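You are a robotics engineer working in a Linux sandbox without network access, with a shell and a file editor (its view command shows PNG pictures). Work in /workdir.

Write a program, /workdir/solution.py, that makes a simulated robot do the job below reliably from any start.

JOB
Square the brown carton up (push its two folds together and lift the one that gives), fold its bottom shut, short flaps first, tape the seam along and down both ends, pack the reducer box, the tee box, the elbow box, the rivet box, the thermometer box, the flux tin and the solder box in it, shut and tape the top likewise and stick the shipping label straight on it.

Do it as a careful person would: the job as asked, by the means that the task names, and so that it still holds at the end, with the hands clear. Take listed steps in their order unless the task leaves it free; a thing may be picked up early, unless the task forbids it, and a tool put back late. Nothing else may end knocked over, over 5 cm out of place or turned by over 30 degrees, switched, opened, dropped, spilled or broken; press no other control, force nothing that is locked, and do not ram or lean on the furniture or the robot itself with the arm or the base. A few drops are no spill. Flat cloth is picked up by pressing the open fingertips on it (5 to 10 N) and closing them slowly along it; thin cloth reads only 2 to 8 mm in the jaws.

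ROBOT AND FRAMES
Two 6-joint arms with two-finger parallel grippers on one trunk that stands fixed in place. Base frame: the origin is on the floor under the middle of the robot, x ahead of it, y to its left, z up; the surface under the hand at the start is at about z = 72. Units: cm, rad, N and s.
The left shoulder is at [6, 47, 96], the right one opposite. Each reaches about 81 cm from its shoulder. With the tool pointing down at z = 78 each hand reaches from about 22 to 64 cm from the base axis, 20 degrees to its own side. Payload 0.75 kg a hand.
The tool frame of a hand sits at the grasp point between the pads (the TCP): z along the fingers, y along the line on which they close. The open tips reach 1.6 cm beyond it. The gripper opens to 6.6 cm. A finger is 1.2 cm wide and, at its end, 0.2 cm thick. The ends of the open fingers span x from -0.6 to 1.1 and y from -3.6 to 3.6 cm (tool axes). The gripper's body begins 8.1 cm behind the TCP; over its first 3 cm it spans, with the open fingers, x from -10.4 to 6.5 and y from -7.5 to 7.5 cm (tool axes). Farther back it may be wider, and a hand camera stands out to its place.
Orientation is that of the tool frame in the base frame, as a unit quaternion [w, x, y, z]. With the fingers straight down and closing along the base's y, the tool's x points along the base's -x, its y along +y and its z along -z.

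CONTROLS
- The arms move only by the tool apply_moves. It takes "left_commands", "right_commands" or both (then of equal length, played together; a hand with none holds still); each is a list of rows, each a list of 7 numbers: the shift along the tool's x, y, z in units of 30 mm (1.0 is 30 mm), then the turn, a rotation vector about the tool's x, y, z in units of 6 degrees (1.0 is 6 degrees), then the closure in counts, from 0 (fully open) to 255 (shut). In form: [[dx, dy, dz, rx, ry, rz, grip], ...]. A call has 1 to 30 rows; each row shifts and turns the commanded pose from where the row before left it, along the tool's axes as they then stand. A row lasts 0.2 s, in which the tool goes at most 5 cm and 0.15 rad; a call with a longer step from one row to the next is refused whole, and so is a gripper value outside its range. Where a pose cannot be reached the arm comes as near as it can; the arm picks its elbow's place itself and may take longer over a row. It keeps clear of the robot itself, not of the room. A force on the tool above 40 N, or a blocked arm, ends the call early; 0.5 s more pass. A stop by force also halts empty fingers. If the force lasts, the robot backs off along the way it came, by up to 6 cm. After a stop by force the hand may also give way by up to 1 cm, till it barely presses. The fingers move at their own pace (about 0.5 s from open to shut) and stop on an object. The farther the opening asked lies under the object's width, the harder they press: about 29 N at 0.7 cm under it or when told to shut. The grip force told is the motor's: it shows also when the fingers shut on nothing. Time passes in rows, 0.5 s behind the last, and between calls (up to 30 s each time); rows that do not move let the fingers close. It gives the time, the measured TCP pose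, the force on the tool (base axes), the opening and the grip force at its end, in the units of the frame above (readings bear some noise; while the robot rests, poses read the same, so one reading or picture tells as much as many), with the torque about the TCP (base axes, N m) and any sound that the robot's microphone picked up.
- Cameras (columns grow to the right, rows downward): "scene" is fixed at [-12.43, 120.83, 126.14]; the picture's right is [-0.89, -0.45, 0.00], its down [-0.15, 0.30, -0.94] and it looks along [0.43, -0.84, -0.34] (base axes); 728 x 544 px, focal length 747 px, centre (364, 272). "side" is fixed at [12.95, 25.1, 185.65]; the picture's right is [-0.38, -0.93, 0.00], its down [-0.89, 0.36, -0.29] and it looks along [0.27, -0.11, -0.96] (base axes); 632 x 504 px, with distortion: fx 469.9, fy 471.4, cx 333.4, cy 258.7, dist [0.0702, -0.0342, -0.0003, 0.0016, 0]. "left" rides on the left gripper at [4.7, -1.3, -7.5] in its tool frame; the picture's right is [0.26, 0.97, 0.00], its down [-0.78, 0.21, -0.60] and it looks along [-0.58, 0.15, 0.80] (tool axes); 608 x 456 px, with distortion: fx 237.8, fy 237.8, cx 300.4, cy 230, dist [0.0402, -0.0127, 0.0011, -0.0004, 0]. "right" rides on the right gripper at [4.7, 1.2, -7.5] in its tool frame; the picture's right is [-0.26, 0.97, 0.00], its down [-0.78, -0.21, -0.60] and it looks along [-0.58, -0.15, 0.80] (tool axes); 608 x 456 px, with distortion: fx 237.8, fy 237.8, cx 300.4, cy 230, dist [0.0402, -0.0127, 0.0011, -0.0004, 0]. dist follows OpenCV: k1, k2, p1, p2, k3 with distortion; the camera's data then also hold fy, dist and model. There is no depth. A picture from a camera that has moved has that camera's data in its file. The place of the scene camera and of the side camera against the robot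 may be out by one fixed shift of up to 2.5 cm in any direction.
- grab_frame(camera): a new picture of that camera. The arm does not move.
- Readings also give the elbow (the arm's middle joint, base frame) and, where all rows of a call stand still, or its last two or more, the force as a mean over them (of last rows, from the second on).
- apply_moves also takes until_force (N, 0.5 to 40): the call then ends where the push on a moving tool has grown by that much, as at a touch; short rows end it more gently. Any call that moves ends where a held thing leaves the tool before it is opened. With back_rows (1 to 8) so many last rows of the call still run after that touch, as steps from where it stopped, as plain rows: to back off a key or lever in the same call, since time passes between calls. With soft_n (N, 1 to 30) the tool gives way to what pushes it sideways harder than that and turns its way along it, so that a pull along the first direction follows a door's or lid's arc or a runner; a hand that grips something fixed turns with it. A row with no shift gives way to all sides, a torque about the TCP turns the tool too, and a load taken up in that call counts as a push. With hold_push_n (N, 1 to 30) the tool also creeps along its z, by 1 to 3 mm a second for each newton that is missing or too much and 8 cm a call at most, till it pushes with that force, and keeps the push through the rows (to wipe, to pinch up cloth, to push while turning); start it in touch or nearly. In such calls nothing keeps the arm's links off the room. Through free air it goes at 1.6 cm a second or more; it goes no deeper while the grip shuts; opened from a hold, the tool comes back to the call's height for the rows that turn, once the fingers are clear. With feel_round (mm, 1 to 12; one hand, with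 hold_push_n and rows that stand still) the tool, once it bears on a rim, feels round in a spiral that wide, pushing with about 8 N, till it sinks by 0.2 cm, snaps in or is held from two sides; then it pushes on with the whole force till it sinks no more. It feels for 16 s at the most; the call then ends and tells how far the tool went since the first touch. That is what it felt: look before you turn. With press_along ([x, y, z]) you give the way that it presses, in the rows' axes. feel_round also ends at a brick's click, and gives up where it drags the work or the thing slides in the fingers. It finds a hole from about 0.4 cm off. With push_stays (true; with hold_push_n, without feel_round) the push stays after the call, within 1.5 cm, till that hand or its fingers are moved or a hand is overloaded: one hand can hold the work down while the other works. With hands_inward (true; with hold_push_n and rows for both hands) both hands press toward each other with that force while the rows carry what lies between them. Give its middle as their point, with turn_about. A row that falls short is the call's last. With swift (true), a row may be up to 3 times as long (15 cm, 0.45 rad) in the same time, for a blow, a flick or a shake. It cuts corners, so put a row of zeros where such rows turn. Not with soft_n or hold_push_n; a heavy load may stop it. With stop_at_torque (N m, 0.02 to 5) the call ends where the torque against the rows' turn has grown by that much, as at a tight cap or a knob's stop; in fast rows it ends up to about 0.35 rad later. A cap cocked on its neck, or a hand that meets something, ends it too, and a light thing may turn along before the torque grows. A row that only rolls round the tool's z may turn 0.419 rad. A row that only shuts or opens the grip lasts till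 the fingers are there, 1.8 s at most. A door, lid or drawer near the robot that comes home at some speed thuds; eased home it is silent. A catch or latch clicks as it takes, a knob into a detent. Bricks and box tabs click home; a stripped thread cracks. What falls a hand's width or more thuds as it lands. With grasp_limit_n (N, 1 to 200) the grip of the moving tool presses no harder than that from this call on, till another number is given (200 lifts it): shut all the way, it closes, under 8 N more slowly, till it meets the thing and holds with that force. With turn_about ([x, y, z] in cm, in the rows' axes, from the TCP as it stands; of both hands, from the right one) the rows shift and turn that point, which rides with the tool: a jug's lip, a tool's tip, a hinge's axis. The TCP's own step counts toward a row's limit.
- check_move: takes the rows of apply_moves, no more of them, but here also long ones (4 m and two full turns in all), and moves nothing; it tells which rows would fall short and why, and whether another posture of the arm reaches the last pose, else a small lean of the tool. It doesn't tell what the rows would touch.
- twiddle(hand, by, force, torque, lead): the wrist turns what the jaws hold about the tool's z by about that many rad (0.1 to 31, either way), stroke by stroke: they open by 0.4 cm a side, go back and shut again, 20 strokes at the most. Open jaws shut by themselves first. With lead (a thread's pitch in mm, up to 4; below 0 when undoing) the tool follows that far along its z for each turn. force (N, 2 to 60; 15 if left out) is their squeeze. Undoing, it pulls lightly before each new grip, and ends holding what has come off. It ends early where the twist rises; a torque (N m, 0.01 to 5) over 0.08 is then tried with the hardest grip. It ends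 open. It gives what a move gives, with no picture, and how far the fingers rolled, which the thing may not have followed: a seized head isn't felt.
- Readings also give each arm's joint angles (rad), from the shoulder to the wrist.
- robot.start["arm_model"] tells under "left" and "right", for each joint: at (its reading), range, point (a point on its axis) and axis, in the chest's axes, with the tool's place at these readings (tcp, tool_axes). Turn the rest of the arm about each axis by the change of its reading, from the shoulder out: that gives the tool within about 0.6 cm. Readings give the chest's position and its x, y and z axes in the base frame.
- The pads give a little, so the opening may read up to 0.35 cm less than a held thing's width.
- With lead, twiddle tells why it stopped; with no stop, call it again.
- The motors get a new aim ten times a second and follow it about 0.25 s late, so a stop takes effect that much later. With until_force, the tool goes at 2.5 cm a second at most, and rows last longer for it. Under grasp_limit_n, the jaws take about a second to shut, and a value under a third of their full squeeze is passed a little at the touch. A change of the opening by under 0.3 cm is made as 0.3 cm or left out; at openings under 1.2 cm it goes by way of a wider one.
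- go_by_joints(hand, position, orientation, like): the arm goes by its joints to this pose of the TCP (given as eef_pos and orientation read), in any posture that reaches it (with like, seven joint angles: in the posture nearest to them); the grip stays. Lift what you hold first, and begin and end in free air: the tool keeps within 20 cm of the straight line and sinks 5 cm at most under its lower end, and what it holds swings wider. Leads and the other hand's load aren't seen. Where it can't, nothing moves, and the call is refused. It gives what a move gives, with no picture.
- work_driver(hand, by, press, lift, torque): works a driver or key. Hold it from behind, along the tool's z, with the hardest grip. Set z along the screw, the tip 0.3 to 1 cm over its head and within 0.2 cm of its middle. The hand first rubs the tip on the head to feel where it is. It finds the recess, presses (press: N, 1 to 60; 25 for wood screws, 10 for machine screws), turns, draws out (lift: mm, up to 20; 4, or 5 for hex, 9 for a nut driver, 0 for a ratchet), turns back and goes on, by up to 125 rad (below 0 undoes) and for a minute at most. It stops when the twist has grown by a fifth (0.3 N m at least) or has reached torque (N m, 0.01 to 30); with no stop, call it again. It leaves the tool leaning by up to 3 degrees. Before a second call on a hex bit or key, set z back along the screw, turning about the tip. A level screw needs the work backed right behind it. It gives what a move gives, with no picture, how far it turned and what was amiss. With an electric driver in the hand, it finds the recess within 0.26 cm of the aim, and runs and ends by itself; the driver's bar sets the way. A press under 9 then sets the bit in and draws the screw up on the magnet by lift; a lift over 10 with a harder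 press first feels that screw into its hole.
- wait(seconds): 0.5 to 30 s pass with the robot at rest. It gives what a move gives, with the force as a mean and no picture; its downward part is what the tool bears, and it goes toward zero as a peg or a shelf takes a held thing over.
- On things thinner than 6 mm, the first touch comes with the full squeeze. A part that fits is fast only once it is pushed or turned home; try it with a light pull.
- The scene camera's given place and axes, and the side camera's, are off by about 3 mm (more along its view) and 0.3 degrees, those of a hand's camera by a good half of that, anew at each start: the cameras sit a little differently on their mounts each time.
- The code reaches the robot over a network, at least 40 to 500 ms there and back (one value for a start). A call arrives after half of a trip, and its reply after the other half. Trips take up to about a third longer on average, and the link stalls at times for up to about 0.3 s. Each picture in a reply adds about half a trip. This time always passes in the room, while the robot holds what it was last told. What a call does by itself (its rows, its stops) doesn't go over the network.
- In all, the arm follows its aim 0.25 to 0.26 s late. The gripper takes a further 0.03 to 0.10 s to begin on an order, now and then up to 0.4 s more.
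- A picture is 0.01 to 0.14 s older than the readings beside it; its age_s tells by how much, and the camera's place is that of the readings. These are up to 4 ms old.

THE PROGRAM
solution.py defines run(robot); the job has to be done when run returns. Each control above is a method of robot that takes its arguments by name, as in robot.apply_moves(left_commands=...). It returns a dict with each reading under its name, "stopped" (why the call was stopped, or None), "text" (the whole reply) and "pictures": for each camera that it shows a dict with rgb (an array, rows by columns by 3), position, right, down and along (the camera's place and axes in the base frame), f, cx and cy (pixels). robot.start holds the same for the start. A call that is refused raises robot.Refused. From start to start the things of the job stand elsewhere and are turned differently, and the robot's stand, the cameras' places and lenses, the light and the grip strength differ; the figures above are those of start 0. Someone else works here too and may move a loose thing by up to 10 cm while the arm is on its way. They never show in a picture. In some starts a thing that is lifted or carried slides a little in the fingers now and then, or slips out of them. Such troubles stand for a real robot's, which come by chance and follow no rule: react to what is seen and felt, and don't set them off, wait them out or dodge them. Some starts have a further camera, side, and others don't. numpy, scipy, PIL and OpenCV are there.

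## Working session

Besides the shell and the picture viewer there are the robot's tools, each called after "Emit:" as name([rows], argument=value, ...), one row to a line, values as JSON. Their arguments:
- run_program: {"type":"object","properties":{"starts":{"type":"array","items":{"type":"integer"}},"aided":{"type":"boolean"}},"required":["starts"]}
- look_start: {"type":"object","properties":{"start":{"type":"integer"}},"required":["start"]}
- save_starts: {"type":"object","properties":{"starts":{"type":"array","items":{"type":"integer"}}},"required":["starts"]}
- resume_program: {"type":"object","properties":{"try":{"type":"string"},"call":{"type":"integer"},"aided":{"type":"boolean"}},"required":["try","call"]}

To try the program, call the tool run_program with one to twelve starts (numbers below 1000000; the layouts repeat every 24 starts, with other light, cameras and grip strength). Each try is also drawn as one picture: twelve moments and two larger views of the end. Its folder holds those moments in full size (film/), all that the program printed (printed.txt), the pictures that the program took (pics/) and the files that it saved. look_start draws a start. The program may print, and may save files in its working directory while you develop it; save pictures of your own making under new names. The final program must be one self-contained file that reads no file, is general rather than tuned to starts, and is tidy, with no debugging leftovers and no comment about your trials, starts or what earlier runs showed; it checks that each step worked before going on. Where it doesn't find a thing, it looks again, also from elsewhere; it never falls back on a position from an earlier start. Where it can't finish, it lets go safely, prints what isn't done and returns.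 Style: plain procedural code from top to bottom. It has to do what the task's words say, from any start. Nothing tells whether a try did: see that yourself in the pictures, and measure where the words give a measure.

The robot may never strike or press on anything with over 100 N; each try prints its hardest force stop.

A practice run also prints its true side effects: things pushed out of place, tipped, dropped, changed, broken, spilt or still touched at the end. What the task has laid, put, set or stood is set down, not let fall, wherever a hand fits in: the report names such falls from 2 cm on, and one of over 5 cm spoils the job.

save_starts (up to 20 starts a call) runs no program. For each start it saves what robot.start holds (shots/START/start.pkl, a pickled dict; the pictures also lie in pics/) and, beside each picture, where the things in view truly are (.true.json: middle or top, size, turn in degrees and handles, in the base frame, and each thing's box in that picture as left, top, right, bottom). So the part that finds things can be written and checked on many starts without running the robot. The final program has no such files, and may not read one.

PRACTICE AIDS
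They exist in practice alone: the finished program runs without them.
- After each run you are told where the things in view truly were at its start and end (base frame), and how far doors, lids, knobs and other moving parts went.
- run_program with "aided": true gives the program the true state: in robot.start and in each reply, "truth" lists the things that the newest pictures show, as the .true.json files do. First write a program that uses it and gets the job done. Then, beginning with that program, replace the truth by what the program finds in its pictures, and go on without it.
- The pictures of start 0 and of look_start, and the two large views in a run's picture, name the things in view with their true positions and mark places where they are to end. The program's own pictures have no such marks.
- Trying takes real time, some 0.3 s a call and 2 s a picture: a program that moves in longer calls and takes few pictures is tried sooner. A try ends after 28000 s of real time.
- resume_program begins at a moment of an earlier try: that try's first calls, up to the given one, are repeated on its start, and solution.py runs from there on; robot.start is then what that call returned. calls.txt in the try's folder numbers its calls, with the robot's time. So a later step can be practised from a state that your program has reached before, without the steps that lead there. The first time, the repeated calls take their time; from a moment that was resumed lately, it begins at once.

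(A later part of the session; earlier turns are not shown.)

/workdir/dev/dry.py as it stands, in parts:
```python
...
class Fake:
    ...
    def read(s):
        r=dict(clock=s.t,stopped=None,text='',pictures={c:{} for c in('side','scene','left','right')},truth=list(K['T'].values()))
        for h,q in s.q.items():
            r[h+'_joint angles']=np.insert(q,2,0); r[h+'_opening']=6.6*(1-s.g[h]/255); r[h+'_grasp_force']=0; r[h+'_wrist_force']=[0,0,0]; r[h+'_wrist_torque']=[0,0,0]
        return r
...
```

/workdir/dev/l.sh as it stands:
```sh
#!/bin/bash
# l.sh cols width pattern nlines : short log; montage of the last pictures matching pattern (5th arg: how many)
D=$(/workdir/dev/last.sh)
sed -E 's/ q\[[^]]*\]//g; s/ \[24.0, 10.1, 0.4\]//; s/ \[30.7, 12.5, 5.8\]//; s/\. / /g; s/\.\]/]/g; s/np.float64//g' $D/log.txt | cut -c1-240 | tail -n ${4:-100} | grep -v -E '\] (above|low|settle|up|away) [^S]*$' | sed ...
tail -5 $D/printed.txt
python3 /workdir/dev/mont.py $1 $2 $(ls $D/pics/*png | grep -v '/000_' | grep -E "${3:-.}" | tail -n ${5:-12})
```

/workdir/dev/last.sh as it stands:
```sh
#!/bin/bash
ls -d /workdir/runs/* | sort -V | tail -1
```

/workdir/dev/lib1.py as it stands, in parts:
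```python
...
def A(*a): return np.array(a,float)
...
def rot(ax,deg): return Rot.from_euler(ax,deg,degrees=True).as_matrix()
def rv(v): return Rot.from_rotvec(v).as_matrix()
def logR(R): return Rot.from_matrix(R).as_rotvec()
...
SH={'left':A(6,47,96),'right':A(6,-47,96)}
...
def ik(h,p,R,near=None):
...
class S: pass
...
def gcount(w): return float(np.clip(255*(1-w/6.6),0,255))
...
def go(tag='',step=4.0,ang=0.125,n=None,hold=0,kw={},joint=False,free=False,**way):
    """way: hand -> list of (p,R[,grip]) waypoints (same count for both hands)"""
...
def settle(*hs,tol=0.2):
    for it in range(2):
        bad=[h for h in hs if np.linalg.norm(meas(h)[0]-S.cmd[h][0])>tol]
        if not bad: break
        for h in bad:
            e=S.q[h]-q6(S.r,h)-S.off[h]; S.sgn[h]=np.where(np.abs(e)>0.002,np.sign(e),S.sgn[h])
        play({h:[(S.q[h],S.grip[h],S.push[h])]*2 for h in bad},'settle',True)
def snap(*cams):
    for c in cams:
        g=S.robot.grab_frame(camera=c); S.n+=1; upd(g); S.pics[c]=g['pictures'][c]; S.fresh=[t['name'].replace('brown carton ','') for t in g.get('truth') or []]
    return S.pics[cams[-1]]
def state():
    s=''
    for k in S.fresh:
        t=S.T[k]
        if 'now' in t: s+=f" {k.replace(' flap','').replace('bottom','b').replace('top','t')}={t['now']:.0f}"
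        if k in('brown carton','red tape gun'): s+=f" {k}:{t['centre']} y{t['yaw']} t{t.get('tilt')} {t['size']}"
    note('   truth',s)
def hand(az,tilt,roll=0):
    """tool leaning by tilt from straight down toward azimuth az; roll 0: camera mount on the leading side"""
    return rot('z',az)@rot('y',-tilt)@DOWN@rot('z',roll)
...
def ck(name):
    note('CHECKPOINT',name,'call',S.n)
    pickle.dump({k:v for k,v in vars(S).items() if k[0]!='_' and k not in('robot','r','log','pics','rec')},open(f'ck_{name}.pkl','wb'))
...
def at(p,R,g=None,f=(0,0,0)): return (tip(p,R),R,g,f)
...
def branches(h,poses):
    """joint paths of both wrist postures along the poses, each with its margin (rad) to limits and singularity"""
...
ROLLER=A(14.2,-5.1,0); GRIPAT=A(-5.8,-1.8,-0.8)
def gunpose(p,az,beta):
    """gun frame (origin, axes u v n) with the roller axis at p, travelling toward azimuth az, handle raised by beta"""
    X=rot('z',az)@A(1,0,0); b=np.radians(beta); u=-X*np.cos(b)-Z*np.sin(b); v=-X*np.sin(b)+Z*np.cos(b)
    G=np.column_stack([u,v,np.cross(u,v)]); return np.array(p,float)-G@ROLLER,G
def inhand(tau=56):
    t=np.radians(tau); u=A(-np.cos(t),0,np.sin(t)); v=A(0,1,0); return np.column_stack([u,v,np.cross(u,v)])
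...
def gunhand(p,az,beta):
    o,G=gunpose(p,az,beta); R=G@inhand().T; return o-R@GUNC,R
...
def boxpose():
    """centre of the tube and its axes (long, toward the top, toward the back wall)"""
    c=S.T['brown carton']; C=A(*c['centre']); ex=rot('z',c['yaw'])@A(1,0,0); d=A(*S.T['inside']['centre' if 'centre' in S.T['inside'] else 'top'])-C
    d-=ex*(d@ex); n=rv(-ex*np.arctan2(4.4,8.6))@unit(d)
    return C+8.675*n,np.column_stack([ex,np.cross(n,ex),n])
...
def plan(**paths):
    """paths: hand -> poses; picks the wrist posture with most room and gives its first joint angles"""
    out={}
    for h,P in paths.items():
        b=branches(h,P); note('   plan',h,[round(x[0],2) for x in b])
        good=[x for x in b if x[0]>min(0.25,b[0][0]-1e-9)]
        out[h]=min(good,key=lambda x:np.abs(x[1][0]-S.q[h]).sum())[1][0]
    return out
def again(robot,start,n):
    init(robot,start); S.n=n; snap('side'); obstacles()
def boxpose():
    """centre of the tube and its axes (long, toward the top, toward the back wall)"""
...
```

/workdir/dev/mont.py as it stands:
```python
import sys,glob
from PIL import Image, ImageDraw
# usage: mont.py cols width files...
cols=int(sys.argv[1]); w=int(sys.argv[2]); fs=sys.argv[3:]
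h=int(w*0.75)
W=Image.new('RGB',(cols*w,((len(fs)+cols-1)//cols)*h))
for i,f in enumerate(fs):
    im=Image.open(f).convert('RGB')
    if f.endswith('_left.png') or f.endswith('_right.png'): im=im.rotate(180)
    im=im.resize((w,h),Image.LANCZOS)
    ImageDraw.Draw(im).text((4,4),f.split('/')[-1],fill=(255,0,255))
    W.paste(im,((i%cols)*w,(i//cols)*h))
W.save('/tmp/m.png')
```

View /tmp/m.png

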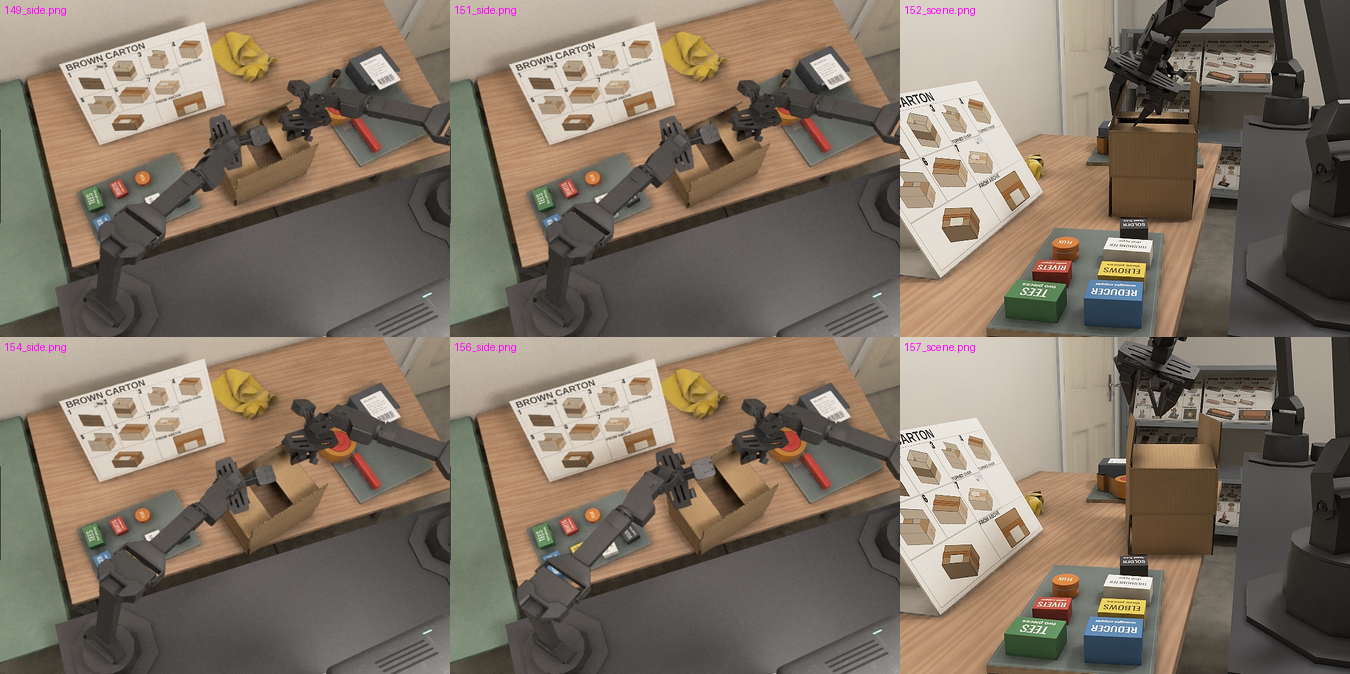

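```bash
cd /workdir
cat > dev/e14.py <<'E'
def run(robot):
    again(robot,8,103)
    O,B=boxpose(); ex=B[:,0]; yaw=S.T['brown carton']['yaw']; m=-np.cross(Z,ex); top=O[2]+5.05
    P0=O-8.5*m; P0[2]=top; axis=np.cross(Z,m)
    def fork(th,r,w,y=-0.17,f=0,e=7):
        T=rv(axis*np.radians(th)); R=T@hand(yaw+180,12,180)
        return at(P0+e*ex+T@(y*m+r*Z),R,gcount(w),-f*Z)
    RL=hand(yaw,25)@rot('z',-90)
    def press(z,f=0,y=10.5): return at(P0-7*ex+y*m+z*Z,RL,255,-f*Z)
    def outer(th,r,d=0,f=0):
        T=rv(axis*np.radians(th)); return at(P0-7*ex+T@(r*Z-(0.85+d)*m),RL,255,-f*Z)
    q=plan(right=[fork(0,10,4),fork(0,0,0),fork(50,0,0),fork(50,2,2,e=16)],left=[press(10),press(0),outer(48,6,2),outer(90,6)])
    go('above',joint=q,free=True,left=press(10),right=fork(0,10.5,4,0.3))
    go('low',free=True,step=2,left=press(4),right=fork(0,4,4,0.3)); settle('left','right')
    go('press',step=1,left=press(-0.2,3),right=fork(0,-0.2,2.5,0.3,3)); snap('side'); state()
    go('pinch',n=3,hold=2,right=fork(0,-0.2,0,f=3)); snap('side'); state()
    ck('pinched')
    for th in (20,35,50):
        go('fold',step=0.5,ang=0.08,right=fork(th,-0.2,0,f=3)); snap('side'); state()
    snap('scene')
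    ck('first')
    go('over',step=2,free=True,left=[press(9),outer(48,6,4),outer(48,6,1)]); go('take',step=0.7,left=outer(52,6,0,2)); snap('side'); state()
    go('open',n=3,right=fork(50,0.5,2.5,y=0.3)); go('out',step=2,right=[fork(50,2,2.5,y=0.3),fork(50,2.5,2.5,y=0.3,e=17)]); snap('side'); state()
    go('down',step=0.8,left=[outer(65,6,0,3),outer(78,6,-0.2,3),outer(90,6,-0.4,5)]); snap('side','scene'); state()
    ck('down')
E
cat dev/lib1.py dev/e14.py > solution.py; python3 dev/dry.py 027_start8 short
```

```text
plan right [(-0.46), (-1.63)]
plan left [(0.6), (0.14)]
CHECKPOINT pinched call 112
limit right [ 0.86  0.37  1.79 -1.06  0.46  3.18]
CHECKPOINT first call 119
limit right [ 0.89  0.37  1.83 -1.28  0.48  3.4 ]
CHECKPOINT down call 128
time 25
```

```bash
cd /workdir; sed -i 's/hand(yaw+180,12,180)/hand(yaw+180,15)/' dev/e14.py; cat dev/lib1.py dev/e14.py > solution.py; python3 dev/dry.py 027_start8 short
```

```text
plan right [(0.42), (-1.75)]
plan left [(0.6), (0.14)]
CHECKPOINT pinched call 112
CHECKPOINT first call 119
CHECKPOINT down call 128
time 25
```

Emit:
resume_program(try="027_start8", call=103, aided=true)

```text
start 8: the program ran to its end; ended at 219 s after 25 calls; force stops 0; side effects: carton back bottom is still touched; picture: runs/031_start8/film.png
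truly, at the start (base frame, cm): brown carton middle [45.4, 2.7, 72.2], turned -90.0 degrees; reducer box middle [32.1, 45.3, 75.2], turned 9.0 degrees; brown carton inside top [41.0, 2.7, 80.8], turned -90.0 degrees; tee box middle [42.4, 46.7, 74.8], turned 4.0 degrees; elbow box middle [33.1, 37.6, 74.6], turned 8.0 degrees; rivet box middle [43.5, 39.0, 74.5], turned 11.0 degrees; thermometer box middle [34.2, 29.9, 74.7], turned 5.0 degrees; flux tin middle [44.5, 31.2, 74.6], turned 7.0 degrees; solder box middle [35.2, 22.1, 75.0], turned 10.0 degrees; shipping label middle [54.9, -49.4, 80.7], turned -80.0 degrees; brown carton front bottom flap middle [36.1, 2.7, 72.2], turned to 0.0 degrees (shut 90.0, open 0.0); brown carton left bottom flap middle [36.4, 6.2, 72.9], turned to 0.0 degrees (shut 90.0, open 0.0); brown carton back bottom flap middle [36.1, -14.3, 73.2], turned to 0.0 degrees (shut 90.0, open 0.0); brown carton left wall middle [45.4, 6.2, 72.9], turned to 2.0 degrees (shut 90.0, open 0.0); order board middle [38.8, 34.4, 72.6], turned 7.0 degrees; brown carton back wall middle [45.5, -14.3, 73.2], turned to 178.0 degrees (shut 90.0, open 0.0)
truly, at the end (base frame, cm): brown carton middle [28.8, -11.5, 85.7], turned -96.0 degrees; reducer box middle [32.1, 45.3, 75.2], turned 9.0 degrees; brown carton inside top [37.4, -12.4, 90.2], turned -96.0 degrees; tee box middle [42.4, 46.7, 74.8], turned 4.0 degrees; elbow box middle [33.1, 37.6, 74.6], turned 8.0 degrees; rivet box middle [43.5, 39.0, 74.5], turned 11.0 degrees; thermometer box middle [34.2, 29.9, 74.7], turned 5.0 degrees; flux tin middle [44.5, 31.2, 74.6], turned 7.0 degrees; solder box middle [35.1, 22.6, 75.0], turned 16.0 degrees; shipping label middle [54.9, -49.4,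 80.7], turned -80.0 degrees; brown carton back bottom flap middle [43.8, -13.8, 94.6], turned to 30.1 degrees (shut 90.0, open 0.0); brown carton left wall middle [38.7, -0.7, 85.8], turned to 87.7 degrees (shut 90.0, open 0.0); brown carton right bottom flap middle [36.7, -20.7, 89.7], turned to 99.5 degrees (shut 90.0, open 0.0); brown carton left bottom flap middle [38.1, -4.9, 91.1], turned to 81.4 degrees (shut 90.0, open 0.0); brown carton back wall middle [46.0, -14.0, 85.8], turned to 92.3 degrees (shut 90.0, open 0.0); brown carton right wall middle [36.1, -24.9, 85.7], turned to 87.7 degrees (shut 90.0, open 0.0)
truly, parts that move: brown carton front bottom flap turns from 90 (shut) to 0 (open) degrees: 0 at the start, -1.4 to 0 on the way, -1.3 at the end; brown carton left bottom flap turns from 90 (shut) to 0 (open) degrees: 0 at the start, 0 to 97.1 on the way, 81.4 at the end; brown carton back bottom flap turns from 90 (shut) to 0 (open) degrees: 0 at the start, -4.9 to 49.6 on the way, 30.1 at the end; brown carton left wall turns from 90 (shut) to 0 (open) degrees: 2 at the start, 2 to 88.4 on the way, 87.7 at the end; brown carton back wall turns from 90 (shut) to 0 (open) degrees: 178 at the start, 91.6 to 178 on the way, 92.3 at the end; brown carton right bottom flap turns from 90 (shut) to 0 (open) degrees: 68.1 at the start, 68.1 to 99.7 on the way, 99.5 at the end; brown carton right wall turns from 90 (shut) to 0 (open) degrees: 87.5 at the start, 87.5 to 88.1 on the way, 87.7 at the end
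```

```bash
cd /workdir; dev/l.sh 3 450 'side|scene' 100 6
```

```text
   plan right [(0.42), (-1.75)]
   plan left [(0.6), (0.14)]
[109 195] press l p[37.3 3.8 92.1] d[0.2 0 0.2] a1 F[1 -1 7] r p[47.7 -10.9 92.5] d[0.1 0.2 0.5] a1 F[3 2 14] o2.5
   truth  C:[30.7, -3.8, 85.6] y-89.0 t90 left b=92 back b=-1 left wall=88 right b=87 front b=-1
[111 197] pinch r p[48 -11 92.6] d[0 0.1 0.6] a1 F[-9 -4 8] o0.3
   truth  C:[30.1, -3.7, 85.6] y-89.0 t90 left b=95 left wall=88 back b=-5 right b=87 front b=-1
CHECKPOINT pinched call 112
[113 200] fold r p[47.4 -11.1 92.3] d[-0.2 0.1 0.4] a0 F[4 3 7] o0.3
   truth  C:[30.2, -3.8, 85.6] y-89.0 t90 left b=96 left wall=88 back b=15 right b=87 front b=-1
[115 202] fold r p[47 -11.1 92.1] d[-0.2 0.1 0.3] a1 F[2 3 6] o0.3
   truth  C:[30.3, -3.8, 85.6] y-89.0 t90 left b=96 left wall=88 back b=30 right b=88 front b=-1
[117 204] fold r p[46.6 -11.2 91.7] d[-0.3 -0 0.1] a1 F[0 0 4] o0.3
   truth  C:[30.3, -3.8, 85.6] y-89.0 t90 left b=97 right b=89 left wall=88 back b=45 right wall=88
CHECKPOINT first call 119
[120 209] over l p[44.3 3.8 97.1] d[-0.1 -0.1 -0.4] a0 F[9 -8 1]
[121 211] take l p[43.9 4.3 96.6] d[0.5 0.4 0.1] a1 F[10 -7 3]
   truth  C:[30.2, -3.7, 85.6] y-89.0 t90 right b=89 back b=50 left b=85 right wall=88 left wall=88
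[123 213] open r p[46 -11.3 91.7] d[-0.1 -0.1 -0 ] a1 F[6 6 -1] o2.5
[124 215] out r p[44.6 -21.2 92.6] d[-0.1 0 -0.4] a1 F[4 4 -1] o2.5
   truth  C:[28.6, -11.7, 85.9] y-95.0 t90 back b=30 right b=100 right wall=88 left b=81 left wall=88
[126 218] down l p[41.5 4.2 91.9] d[-0.1 0.3 -0.6] a1 F[2 -1 1]
   truth  C:[28.7, -11.6, 85.8] y-96.0 t90 back b=30 left wall=88 right b=100 left b=81 right wall=88
CHECKPOINT down call 128
```

View /tmp/m.png

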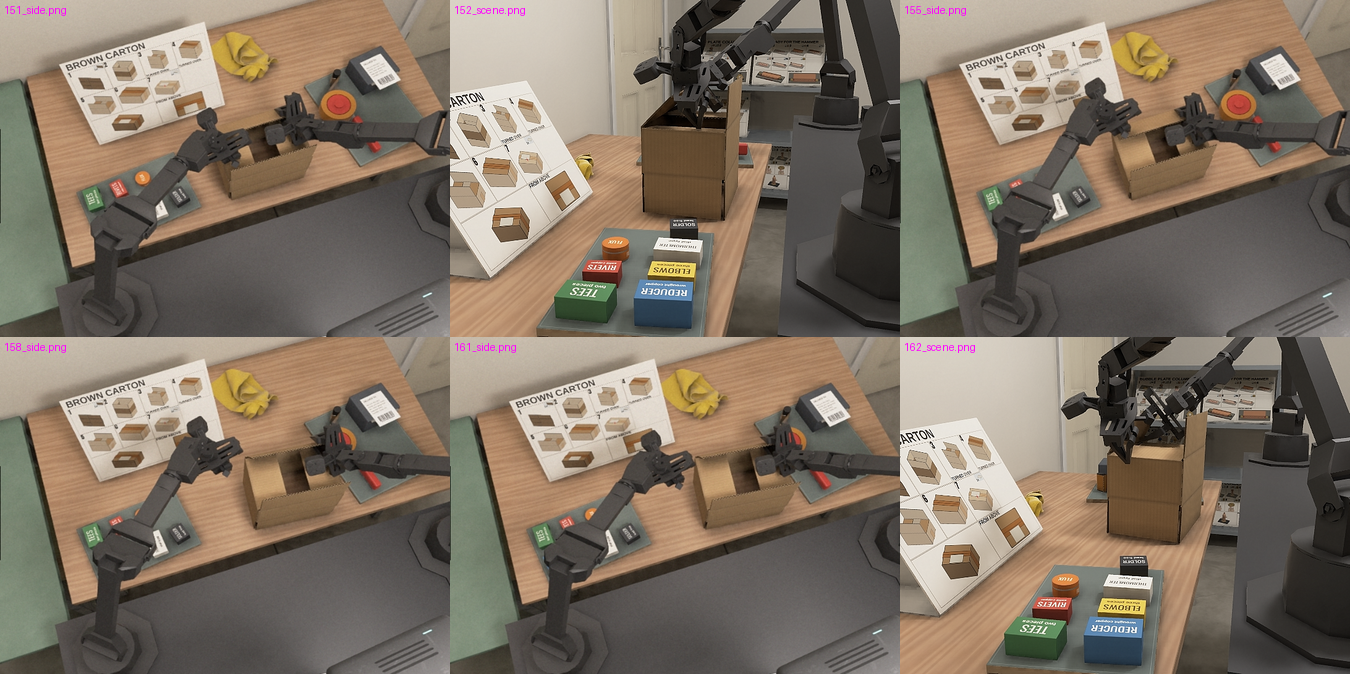

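```bash
cd /workdir
ls runs/019_start8/pics runs/020_start8/pics runs/021_start8/pics runs/022_start8/pics | tr '\n' ' '; cat dev/e8.py; cat dev/vis0.py; cat dev/mont.py
```

```text
runs/019_start8/pics: 000_left.json 000_left.png 000_right.json 000_right.png 000_scene.json 000_scene.png 000_side.json 000_side.png 001_side.json 001_side.png 002_scene.json 002_scene.png  runs/020_start8/pics: 000_left.json 000_left.png 000_right.json 000_right.png 000_scene.json 000_scene.png 000_side.json 000_side.png 002_right.json 002_right.png 006_right.json 006_right.png 008_right.json 008_right.png 012_right.json 012_right.png 015_right.json 015_right.png 019_right.json 019_right.png 020_scene.json 020_scene.png 022_right.json 022_right.png 024_right.json 024_right.png 027_right.json 027_right.png 029_right.json 029_right.png 032_right.json 032_right.png 033_side.json 033_side.png 035_right.json 035_right.png 038_right.json 038_right.png 041_right.json 041_right.png 042_side.json 042_side.png 043_scene.json 043_scene.png  runs/021_start8/pics: 016_right.json 016_right.png 021_left.json 021_left.png 022_right.json 022_right.png 024_left.json 024_left.png 027_left.json 027_left.png 029_left.json 029_left.png 032_left.json 032_left.png 034_left.json 034_left.png 037_left.json 037_left.png 040_left.json 040_left.png 041_side.json 041_side.png 042_scene.json 042_scene.png  runs/022_start8/pics: 024_right.json 024_right.png 029_left.json 029_left.png 031_left.json 031_left.png 034_left.json 034_left.png 036_left.json 036_left.png 039_left.json 039_left.png 041_left.json 041_left.png 044_left.json 044_left.png 046_left.json 046_left.png 048_side.json 048_side.png def run(robot):
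    resume(robot,'021_start8','over')
    az=140; X=rot('z',az)@A(1,0,0); P0=A(55,-15,73.3+1.15)
    path=[gunhand(P0+12*Z,az,60),gunhand(P0,az,60),gunhand(P0+14*X,az,60)]
    b=branches('right',path); note(b[0][0],b[0][1][0],b[1][0],b[1][1][0])
    p,R=S.cmd['right']
    go('up',right=(p+8*Z,),left=(A(44,10,80),))
    RL=hand(-80,30)
    go('turn',joint={'right':b[0][1][0]},right=path[0],left=at(A(45,8,78),RL,0))
    go('low',free=True,right=gunhand(P0+2*Z,az,60),left=at(A(45,8,73.2),RL,0,-8*Z)); snap('left'); gstate()
    ck('over')
    go('touch',step=0.5,right=gunhand(P0,az,60)+(None,-8*Z)); snap('left'); gstate()
    for d in (4,9,14):
        go('draw',step=0.7,right=gunhand(P0+d*X,az,60)+(None,-8*Z)); snap('left'); gstate()
    ck('drawn')
    for h,b in ((3,60),(6,60),(6,90)):
        go('rise',step=0.7,right=gunhand(P0+14*X+h*Z,az,b)); snap('left'); gstate()
    snap('side')
def camRt(c): return np.column_stack([c['right'],c['down'],c['along']]).astype(float),np.array(c['position'],float)
def project(c,P,Rt=None):
    R,t=Rt or camRt(c)
    X=(np.asarray(P,float)-t)@R; z=np.maximum(X[...,2],1e-3); x=X[...,0]/z; y=X[...,1]/z
    k=c.get('dist',[0]*5); r2=np.minimum(x*x+y*y,3.5); g=1+k[0]*r2+k[1]*r2**2+k[4]*r2**3
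    xd=x*g+2*k[2]*x*y+k[3]*(r2+2*x*x); yd=y*g+k[2]*(r2+2*y*y)+2*k[3]*x*y
    return np.stack([c['f']*xd+c['cx'],c.get('fy',c['f'])*yd+c['cy']],-1)
def rays(c,uv,Rt=None):
    R,t=Rt or camRt(c)
    K=np.array([[c['f'],0,c['cx']],[0,c.get('fy',c['f']),c['cy']],[0,0,1.]])
    n=cv2.undistortPoints(np.asarray(uv,float).reshape(-1,1,2),K,np.array(c.get('dist',[0]*5),float)).reshape(-1,2)
    return np.column_stack([n,np.ones(len(n))])@R.T
def onplane(c,uv,z,Rt=None):
    R,t=Rt or camRt(c); d=rays(c,uv,Rt); return t+d*((z-t[2])/d[:,2:3])
def ortho(c,z,x0,x1,y0,y1,res,Rt=None,img=None):
    X,Y=np.meshgrid(np.arange(x1,x0,-res),np.arange(y1,y0,-res),indexing='ij')
    uv=project(c,np.stack([X,Y,np.full_like(X,z)],-1),Rt).astype(np.float32)
    return cv2.remap(c['rgb'] if img is None else img,uv[...,0],uv[...,1],cv2.INTER_LINEAR)
def drawpoly(im,c,P,col=(255,0,255),Rt=None,close=True,s=1):
    P=np.array(P,float); Q=np.vstack([P,P[:1]]) if close else P
    pts=np.vstack([np.linspace(a,b,25) for a,b in zip(Q[:-1],Q[1:])])
    R,t=Rt or camRt(c); ok=((pts-t)@R)[:,2]>1
    uv=(project(c,pts,Rt)+0.5)*s-0.5
    for i in range(len(uv)-1):
        if ok[i] and ok[i+1] and np.abs(uv[i:i+2]).max()<3000: cv2.line(im,tuple(np.int32(uv[i]*16)),tuple(np.int32(uv[i+1]*16)),col,1,cv2.LINE_AA,4)
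def rect(c,size,yaw,z):
    return np.array([A(c[0],c[1],z)+rot('z',yaw)@A(a*size[0]/2,b*size[1]/2,0) for a,b in((1,1),(-1,1),(-1,-1),(1,-1))])
def mont(ims,cols,w=None,path='/tmp/m.png'):
    w=w or ims[0].shape[1]; h=int(w*ims[0].shape[0]/ims[0].shape[1])
    W=np.zeros((h*((len(ims)+cols-1)//cols),w*cols,3),np.uint8)
    for i,im in enumerate(ims):
        if im.ndim==2: im=np.dstack([im]*3)
        W[(i//cols)*h:(i//cols+1)*h,(i%cols)*w:(i%cols+1)*w]=cv2.resize(im,(w,h),interpolation=cv2.INTER_AREA if w<im.shape[1] else cv2.INTER_CUBIC)
    cv2.imwrite(path,W[...,::-1])
import sys,glob
from PIL import Image, ImageDraw
# usage: mont.py cols width files...
cols=int(sys.argv[1]); w=int(sys.argv[2]); fs=sys.argv[3:]
h=int(w*0.75)
W=Image.new('RGB',(cols*w,((len(fs)+cols-1)//cols)*h))
for i,f in enumerate(fs):
    im=Image.open(f).convert('RGB')
    if f.endswith('_left.png') or f.endswith('_right.png'): im=im.rotate(180)
    im=im.resize((w,h),Image.LANCZOS)
    ImageDraw.Draw(im).text((4,4),f.split('/')[-1],fill=(255,0,255))
    W.paste(im,((i%cols)*w,(i//cols)*h))
W.save('/tmp/m.png')
```

```bash
cd /workdir; python3 dev/mont.py 2 608 runs/020_start8/pics/002_right.png runs/020_start8/pics/008_right.png runs/022_start8/pics/031_left.png runs/022_start8/pics/044_left.png
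```

```text
(no output)
```

View /tmp/m.png

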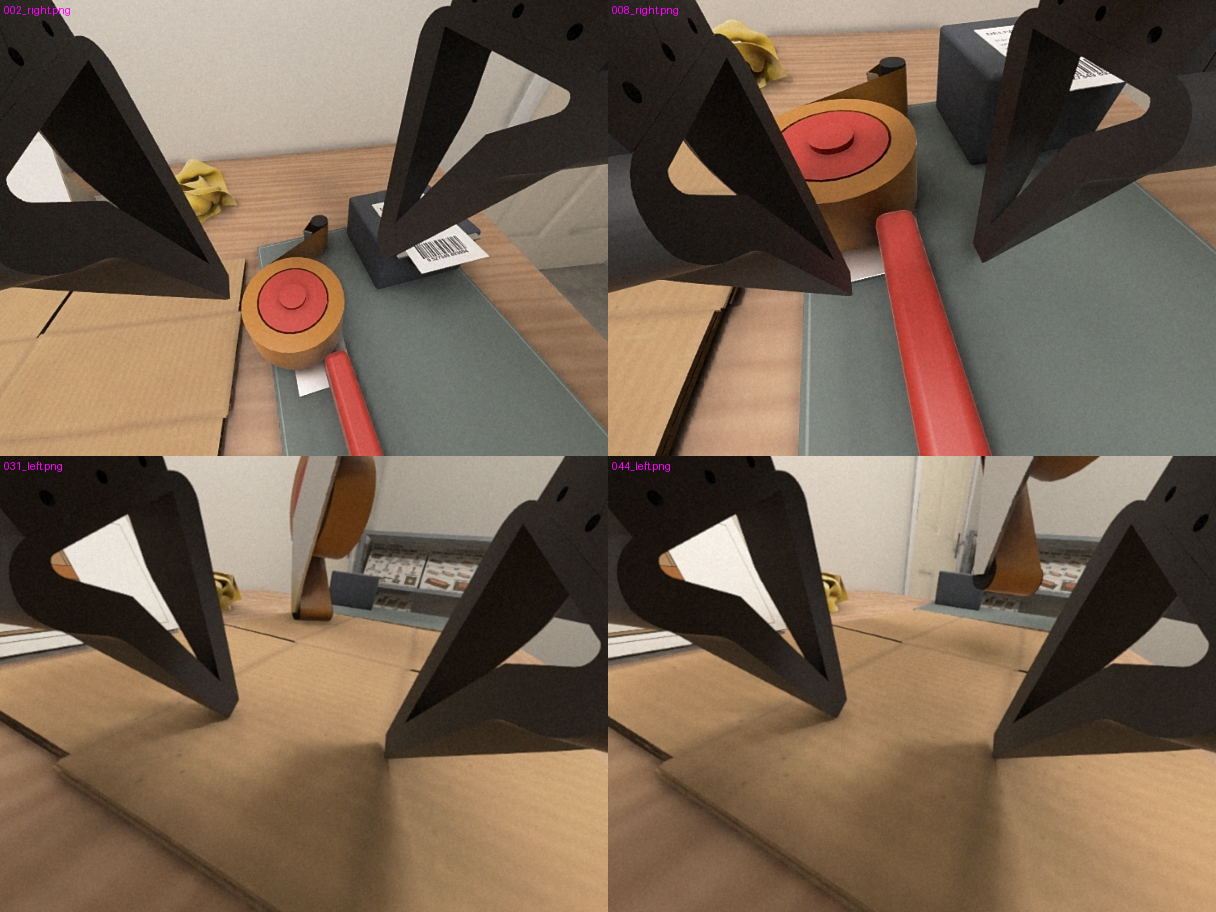

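```bash
cd /workdir; python3 - <<'E'
from PIL import Image
def c(f,box,rot=True,s=4):
    im=Image.open(f).convert('RGB')
    if rot: im=im.rotate(180)
    im=im.crop(box); return im.resize((400,int(400*im.height/im.width)),Image.BICUBIC)
ims=[c('runs/020_start8/pics/002_right.png',(230,200,390,410)),c('runs/022_start8/pics/046_left.png',(300,0,520,200)),c('runs/020_start8/pics/043_scene.png',(200,0,600,400),False)]
W=Image.new('RGB',(1200,530))
for i,im in enumerate(ims): W.paste(im,(400*i,0))
W.save('/tmp/m.png')
E
```

```text
(no output)
```

View /tmp/m.png

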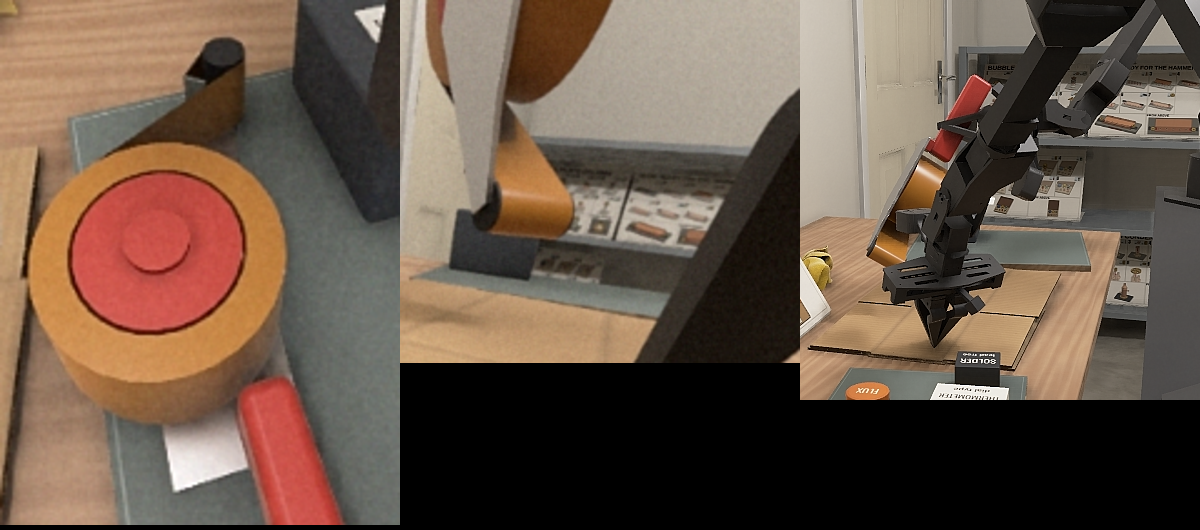

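```bash
cd /workdir; cat > /tmp/s1.py <<'E'
exec(open('/workdir/dev/lib1.py').read())
S.off={h:np.zeros(6) for h in SH}
def path(c,az,top,b0=85,b1=60,b2=50,b3=75):
    X=rot('z',az)@A(1,0,0); C=A(c[0],c[1],top)
    P=lambda s,z,b: gunhand(C+s*X+z*Z,az,b)
    return [P(-16,3,b0),P(-13.5,-5,b0),P(-13.5,0,b0),P(-12,1.15,b0),P(0,1.15,b1),P(12,1.15,b1),P(13.5,0,b2),P(13.5,-5,b2),P(13.5,-5,b3),P(16,3,b3)]
for top in (91,82.9):
  print('top',top)
  for az in range(120,261,10):
    s=f'{az:4d} '
    for x in (36,41,46):
        for y in (-12,-6,0):
            b=branches('right',path((x,y),az,top)); s+=f'{b[0][0]:6.2f}' if b[0][0]>-5 else '    - '
        s+=' |'
    print(s)
E
python3 /tmp/s1.py; python3 - <<'E'
import json,glob,numpy as np
for s in range(24):
    T={}
    for f in glob.glob(f'/workdir/shots/{s}/pics/*.true.json'):
        d=json.load(open(f))
        for t in (d if isinstance(d,list) else d.get('things',[])): T[t['name']]=t
    g=lambda k:(' '.join(f'{v:5.1f}' for v in T[k]['centre'][:2])+f" {T[k]['yaw']:4.0f}") if k in T else ' '*16
    print(f'{s:2d}',g('brown carton'),'|',g('order board'),'|',g('tape board'),'|',g('red tape gun'),'|',g('shipping label'))
E
```

```text
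top 91
 120     -     -     -  |    -     -     -  |    -     -     -  |
 130     -     -     -  |    -     -     -  |    -     -     -  |
 140  -0.72    -     -  | -0.64    -     -  | -0.57    -     -  |
 150  -0.73 -0.62    -  | -0.66    -     -  |    -     -     -  |
 160  -0.71    -     -  |    -     -     -  |    -     -     -  |
 170     -     -     -  |    -     -     -  |    -     -     -  |
 180     -     -     -  |    -     -     -  |    -     -     -  |
 190     -     -     -  |    -     -     -  |    -     -     -  |
 200     -     -     -  |    -     -     -  |    -     -     -  |
 210     -     -     -  |    -     -     -  |    -     -     -  |
 220     -     -     -  |    -     -     -  |    -     -     -  |
 230     -     -     -  |    -     -     -  |    -     -     -  |
 240     -     -     -  |    -     -     -  |    -     -     -  |
 250     -     -     -  |    -     -     -  |    -     -     -  |
 260     -     -     -  |    -     -     -  |    -     -     -  |
top 82.9
 120     -     -     -  |    -     -     -  |    -     -     -  |
 130  -0.93    -     -  | -0.83    -     -  | -0.73    -     -  |
 140  -0.91 -0.80    -  | -0.83 -0.71    -  | -0.76 -0.62    -  |
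 150  -0.93 -0.81 -0.66 | -0.87 -0.75 -0.59 | -0.80    -     -  |
 160  -0.95 -0.85 -0.72 | -0.89 -0.79    -  |    -     -     -  |
 170  -0.95 -0.87    -  |    -     -     -  |    -     -     -  |
 180  -0.91    -     -  |    -     -     -  |    -     -     -  |
 190     -     -     -  |    -     -     -  |    -     -     -  |
 200     -     -     -  |    -     -     -  |    -     -     -  |
 210     -     -     -  |    -     -     -  |    -     -     -  |
 220     -     -     -  |    -     -     -  |    -     -     -  |
 230     -     -     -  |    -     -     -  |    -     -     -  |
 240     -     -     -  |    -     -     -  |    -     -     -  |
 250     -     -     -  |    -     -     -  |    -     -     -  |
 260     -     -     -  |    -     -     -  |    -     -     -  |
 0  42.2   2.8  -92 |  38.7  36.6    0 |                  |                  |  61.5 -49.5  -83
 1  38.5  14.0  -90 |  44.6  51.5 -148 |                  |                  |  49.0 -39.0  -90
 2  49.9  16.2  -95 |  46.4  44.0   92 |                  |                  |  61.6 -34.2  -91
 3  37.1  11.9  -84 |                  |                  |                  |  55.3 -36.5  -78
 4  46.3  18.2 -100 |                  |                  |                  |  64.9 -33.1  -91
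 5  33.0   3.1  -74 |                  |                  |                  |  49.2 -49.0  -88
 6  36.8  12.4  -85 |                  |                  |                  |  54.6 -35.8  -77
 7  38.5   9.0  -90 |  40.9  38.0  -73 |                  |                  |  49.0 -44.0  -90
 8  45.4   2.7  -90 |  38.8  34.4    7 |                  |                  |  54.9 -49.4  -80
 9  39.0   9.9  -83 |                  |                  |                  |  51.5 -43.3  -87
10  43.3  18.3  -86 |  45.6  51.7   36 |                  |                  |  54.3 -33.7  -94
11  45.8   3.1  -96 |                  |                  |                  |  50.8 -47.9  -89
12  43.8  10.4  -97 |                  |                  |                  |  61.3 -42.4  -91
13  45.1   2.8 -112 |  43.5  38.9   88 |                  |                  |  56.3 -49.1  -71
14  39.9   3.9  -81 |  49.3  36.5 -128 |                  |                  |  60.3 -46.3  -90
15  45.1   7.8  -88 |  50.2  36.4  101 |                  |                  |  54.9 -43.6  -94
16  42.2  13.8  -87 |  44.0  38.7  -90 |                  |                  |  52.8 -39.1  -95
17  34.8  14.7  -87 |                  |                  |                  |  54.7 -38.8  -81
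18  40.9   8.8  -79 |                  |                  |                  |  55.5 -41.5  -74
19  46.0  13.7  -96 |                  |                  |                  |  56.6 -37.8  -97
20  37.7  13.1  -74 |                  |                  |                  |  55.7 -39.3  -82
21  38.4  -1.0  -96 |                  |                  |                  |  56.3 -50.5  -71
22  48.0   5.2 -126 |  45.2  39.0  127 |                  |                  |  54.4 -49.3  -84
23  35.5  17.5  -88 |                  |                  |                  |  54.2 -34.0  -92
```

```bash
cd /workdir; cat > /tmp/s1.py <<'E'
exec(open('/workdir/dev/lib1.py').read())
S.off={h:np.zeros(6) for h in SH}
def gh(p,az,beta,tau,roll):
    o,G=gunpose(p,az,beta); R=G@inhand(tau).T@rot('z',roll); return o+G@GRIPAT,R
def path(c,az,top,tau,roll,b0=85,b1=65,b2=55,b3=75):
    X=rot('z',az)@A(1,0,0); C=A(c[0],c[1],top)
    P=lambda s,z,b: gh(C+s*X+z*Z,az,b,tau,roll)
    return [P(-16,-5,b0),P(-13.5,-5,b0),P(-13.5,0,b0),P(-12,1.15,b0),P(0,1.15,b1),P(12,1.15,b1),P(13.5,0,b2),P(13.5,-5,b2),P(13.5,-5,b3),P(16,-5,b3)]
print(inhand(0))
for tau in (0,25,40):
 for roll in (0,180):
  print('tau',tau,'roll',roll,' x=36,44 ; y=-5,3,11 ; min of both heights')
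  for az in range(100,201,15):
    s=f'{az:4d} '
    for x in (36,44):
        for y in (-5,3,11):
            b=min(branches('right',path((x,y),az,top,tau,roll))[0][0] for top in (91,82.9)); s+=f'{b:6.2f}' if b>-5 else '    - '
        s+=' |'
    print(s)
E
python3 /tmp/s1.py
```

```text
[[-1.  0.  0.]
 [ 0.  1.  0.]
 [ 0.  0. -1.]]
tau 0 roll 0  x=36,44 ; y=-5,3,11 ; min of both heights
 100     -     -     -  |    -     -     -  |
 115   0.25    -     -  |  0.10    -     -  |
 130  -1.35  0.03    -  | -1.26 -1.53    -  |
 145  -1.03 -1.17 -1.47 | -0.81 -1.02 -1.46 |
 160  -0.55 -0.64 -0.81 | -0.14 -0.28 -0.48 |
 175   0.08  0.03 -0.00 |  0.18    -     -  |
 190   0.23    -     -  |    -     -     -  |
tau 0 roll 180  x=36,44 ; y=-5,3,11 ; min of both heights
 100     -     -     -  |    -     -     -  |
 115   0.31    -     -  |  0.27    -     -  |
 130   0.53  0.29    -  |  0.51  0.26    -  |
 145   0.71  0.52  0.28 |  0.63  0.50  0.25 |
 160   0.65  0.55  0.40 |  0.44  0.33  0.12 |
 175   0.46  0.33  0.10 |  0.18    -     -  |
 190   0.23    -     -  |    -     -     -  |
tau 25 roll 0  x=36,44 ; y=-5,3,11 ; min of both heights
 100     -     -     -  |    -     -     -  |
 115     -     -     -  |    -     -     -  |
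 130  -1.93    -     -  | -1.23    -     -  |
 145  -1.76 -1.58    -  | -1.23 -1.47    -  |
 160  -1.46 -1.20 -1.42 | -1.44 -1.14    -  |
 175  -4.49 -2.26    -  |    -     -     -  |
 190   0.29    -     -  |    -     -     -  |
tau 25 roll 180  x=36,44 ; y=-5,3,11 ; min of both heights
 100     -     -     -  |    -     -     -  |
 115     -     -     -  |    -     -     -  |
 130   0.06    -     -  |  0.04    -     -  |
 145   0.06  0.07    -  |  0.07  0.18    -  |
 160   0.17  0.07  0.20 |  0.06  0.05    -  |
 175  -1.70  0.06    -  |    -     -     -  |
 190   0.31    -     -  |    -     -     -  |
tau 40 roll 0  x=36,44 ; y=-5,3,11 ; min of both heights
 100     -     -     -  |    -     -     -  |
 115     -     -     -  |    -     -     -  |
 130  -1.13    -     -  |    -     -     -  |
 145  -1.15 -0.95    -  | -1.02 -0.78    -  |
 160  -1.21 -1.00    -  | -1.15    -     -  |
 175  -1.36    -     -  |    -     -     -  |
 190     -     -     -  |    -     -     -  |
tau 40 roll 180  x=36,44 ; y=-5,3,11 ; min of both heights
 100     -     -     -  |    -     -     -  |
 115     -     -     -  |    -     -     -  |
 130   0.30    -     -  |    -     -     -  |
 145   0.53  0.38    -  |  0.63  0.35    -  |
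 160   0.47  0.63    -  |  0.34    -     -  |
 175   0.18    -     -  |    -     -     -  |
 190     -     -     -  |    -     -     -  |
```

```bash
cd /workdir; cat > /tmp/s2.py <<'E'
exec(open('/workdir/dev/lib1.py').read())
S.off={h:np.zeros(6) for h in SH}
def gh(o,G,tau=0,roll=180):
    return o+G@GRIPAT,G@inhand(tau).T@rot('z',roll)
def show_(P):
    q=None
    for p,R in P:
        q=ik('right',p,R,q); print(p.round(0),None if q is None else q.round(2))
for gc,gy in (((45,-35.1),10),((57.4,-17.2),-1),((44.3,-37.9),19)):
    G0=rot('z',gy); o=A(*gc,76.1); pr=o+G0@ROLLER
    o1,G1=gunpose(pr,180+gy,60)
    P=[]
    for s in np.linspace(0,1,5):
        G=G0@rv(logR(G0.T@G1)*s); P.append(gh(pr-G@ROLLER,G))
    X=rot('z',150)@A(1,0,0); C=A(40,3,91)
    P+=[gh(*gunpose(pr+15*Z,165,70))]+[gh(*gunpose(C+s*X+z*Z,150,b)) for s,z,b in((-16,-5,85),(0,1,65),(13.5,-5,55))]
    show_(P); print([round(b[0],2) for b in branches('right',P)])
E
python3 /tmp/s2.py
```

```text
[ 40. -38.  75.] [ 0.27  0.45  2.11  0.    0.58 -3.05]
[ 40. -34.  81.] [0.15 0.44 1.92 0.44 1.01 3.05]
[ 43. -33.  87.] [0.02 0.53 1.69 0.72 1.41 3.12]
[ 48. -35.  92.] [-0.1   0.67  1.48  1.01  1.71 -2.98]
[ 53. -38.  95.] [-0.21  0.84  1.32  1.35  1.89 -2.71]
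[ 56. -36. 111.] [-0.18  0.42  1.49  1.6   1.49 -2.26]
[ 56.  -5. 106.] [ 0.56  0.5   1.52  2.26  0.66 -2.46]
[ 36.   6. 112.] [ 1.07  0.26  1.71  0.06 -0.41 -0.49]
[ 21.  15. 104.] [ 1.46  0.48  1.63  0.7  -0.67 -1.19]
[np.float64(-0.06), np.float64(-1.28)]
[ 52. -19.  75.] [ 0.55  0.91  1.17  0.    1.07 -2.57]
[ 53. -16.  81.] [ 0.45  0.92  1.    0.43  1.24 -2.62]
[ 56. -15.  87.] [ 0.32  0.97  0.84  0.83  1.38 -2.56]
[ 60. -17.  92.] [ 0.2   1.05  0.74  1.22  1.46 -2.46]
[ 64. -22.  95.] [ 0.09  1.12  0.75  1.6   1.47 -2.39]
[ 68. -21. 111.] [ 0.12  0.91  0.61  1.55  1.19 -1.87]
[ 56.  -5. 106.] [ 0.56  0.5   1.52  2.26  0.66 -2.46]
[ 36.   6. 112.] [ 1.07  0.26  1.71  0.06 -0.41 -0.49]
[ 21.  15. 104.] [ 1.46  0.48  1.63  0.7  -0.67 -1.19]
[np.float64(0.03), np.float64(-1.28)]
[ 39. -41.  75.] [0.16 0.43 2.15 0.   0.56 2.97]
[ 40. -38.  81.] [0.08 0.44 1.92 0.36 1.07 2.88]
[ 42. -36.  87.] [-0.02  0.55  1.65  0.61  1.52  3.01]
[ 47. -37.  92.] [-0.12  0.73  1.37  0.91  1.87 -3.02]
[ 52. -40.  95.] [-0.22  0.93  1.13  1.29  2.05 -2.65]
[ 56. -36. 111.] [-0.19  0.41  1.51  1.59  1.5  -2.27]
[ 56.  -5. 106.] [ 0.56  0.5   1.52  2.26  0.66 -2.46]
[ 36.   6. 112.] [ 1.07  0.26  1.71  0.06 -0.41 -0.49]
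[ 21.  15. 104.] [ 1.46  0.48  1.63  0.7  -0.67 -1.19]
[np.float64(-0.22), np.float64(-0.96)]
```

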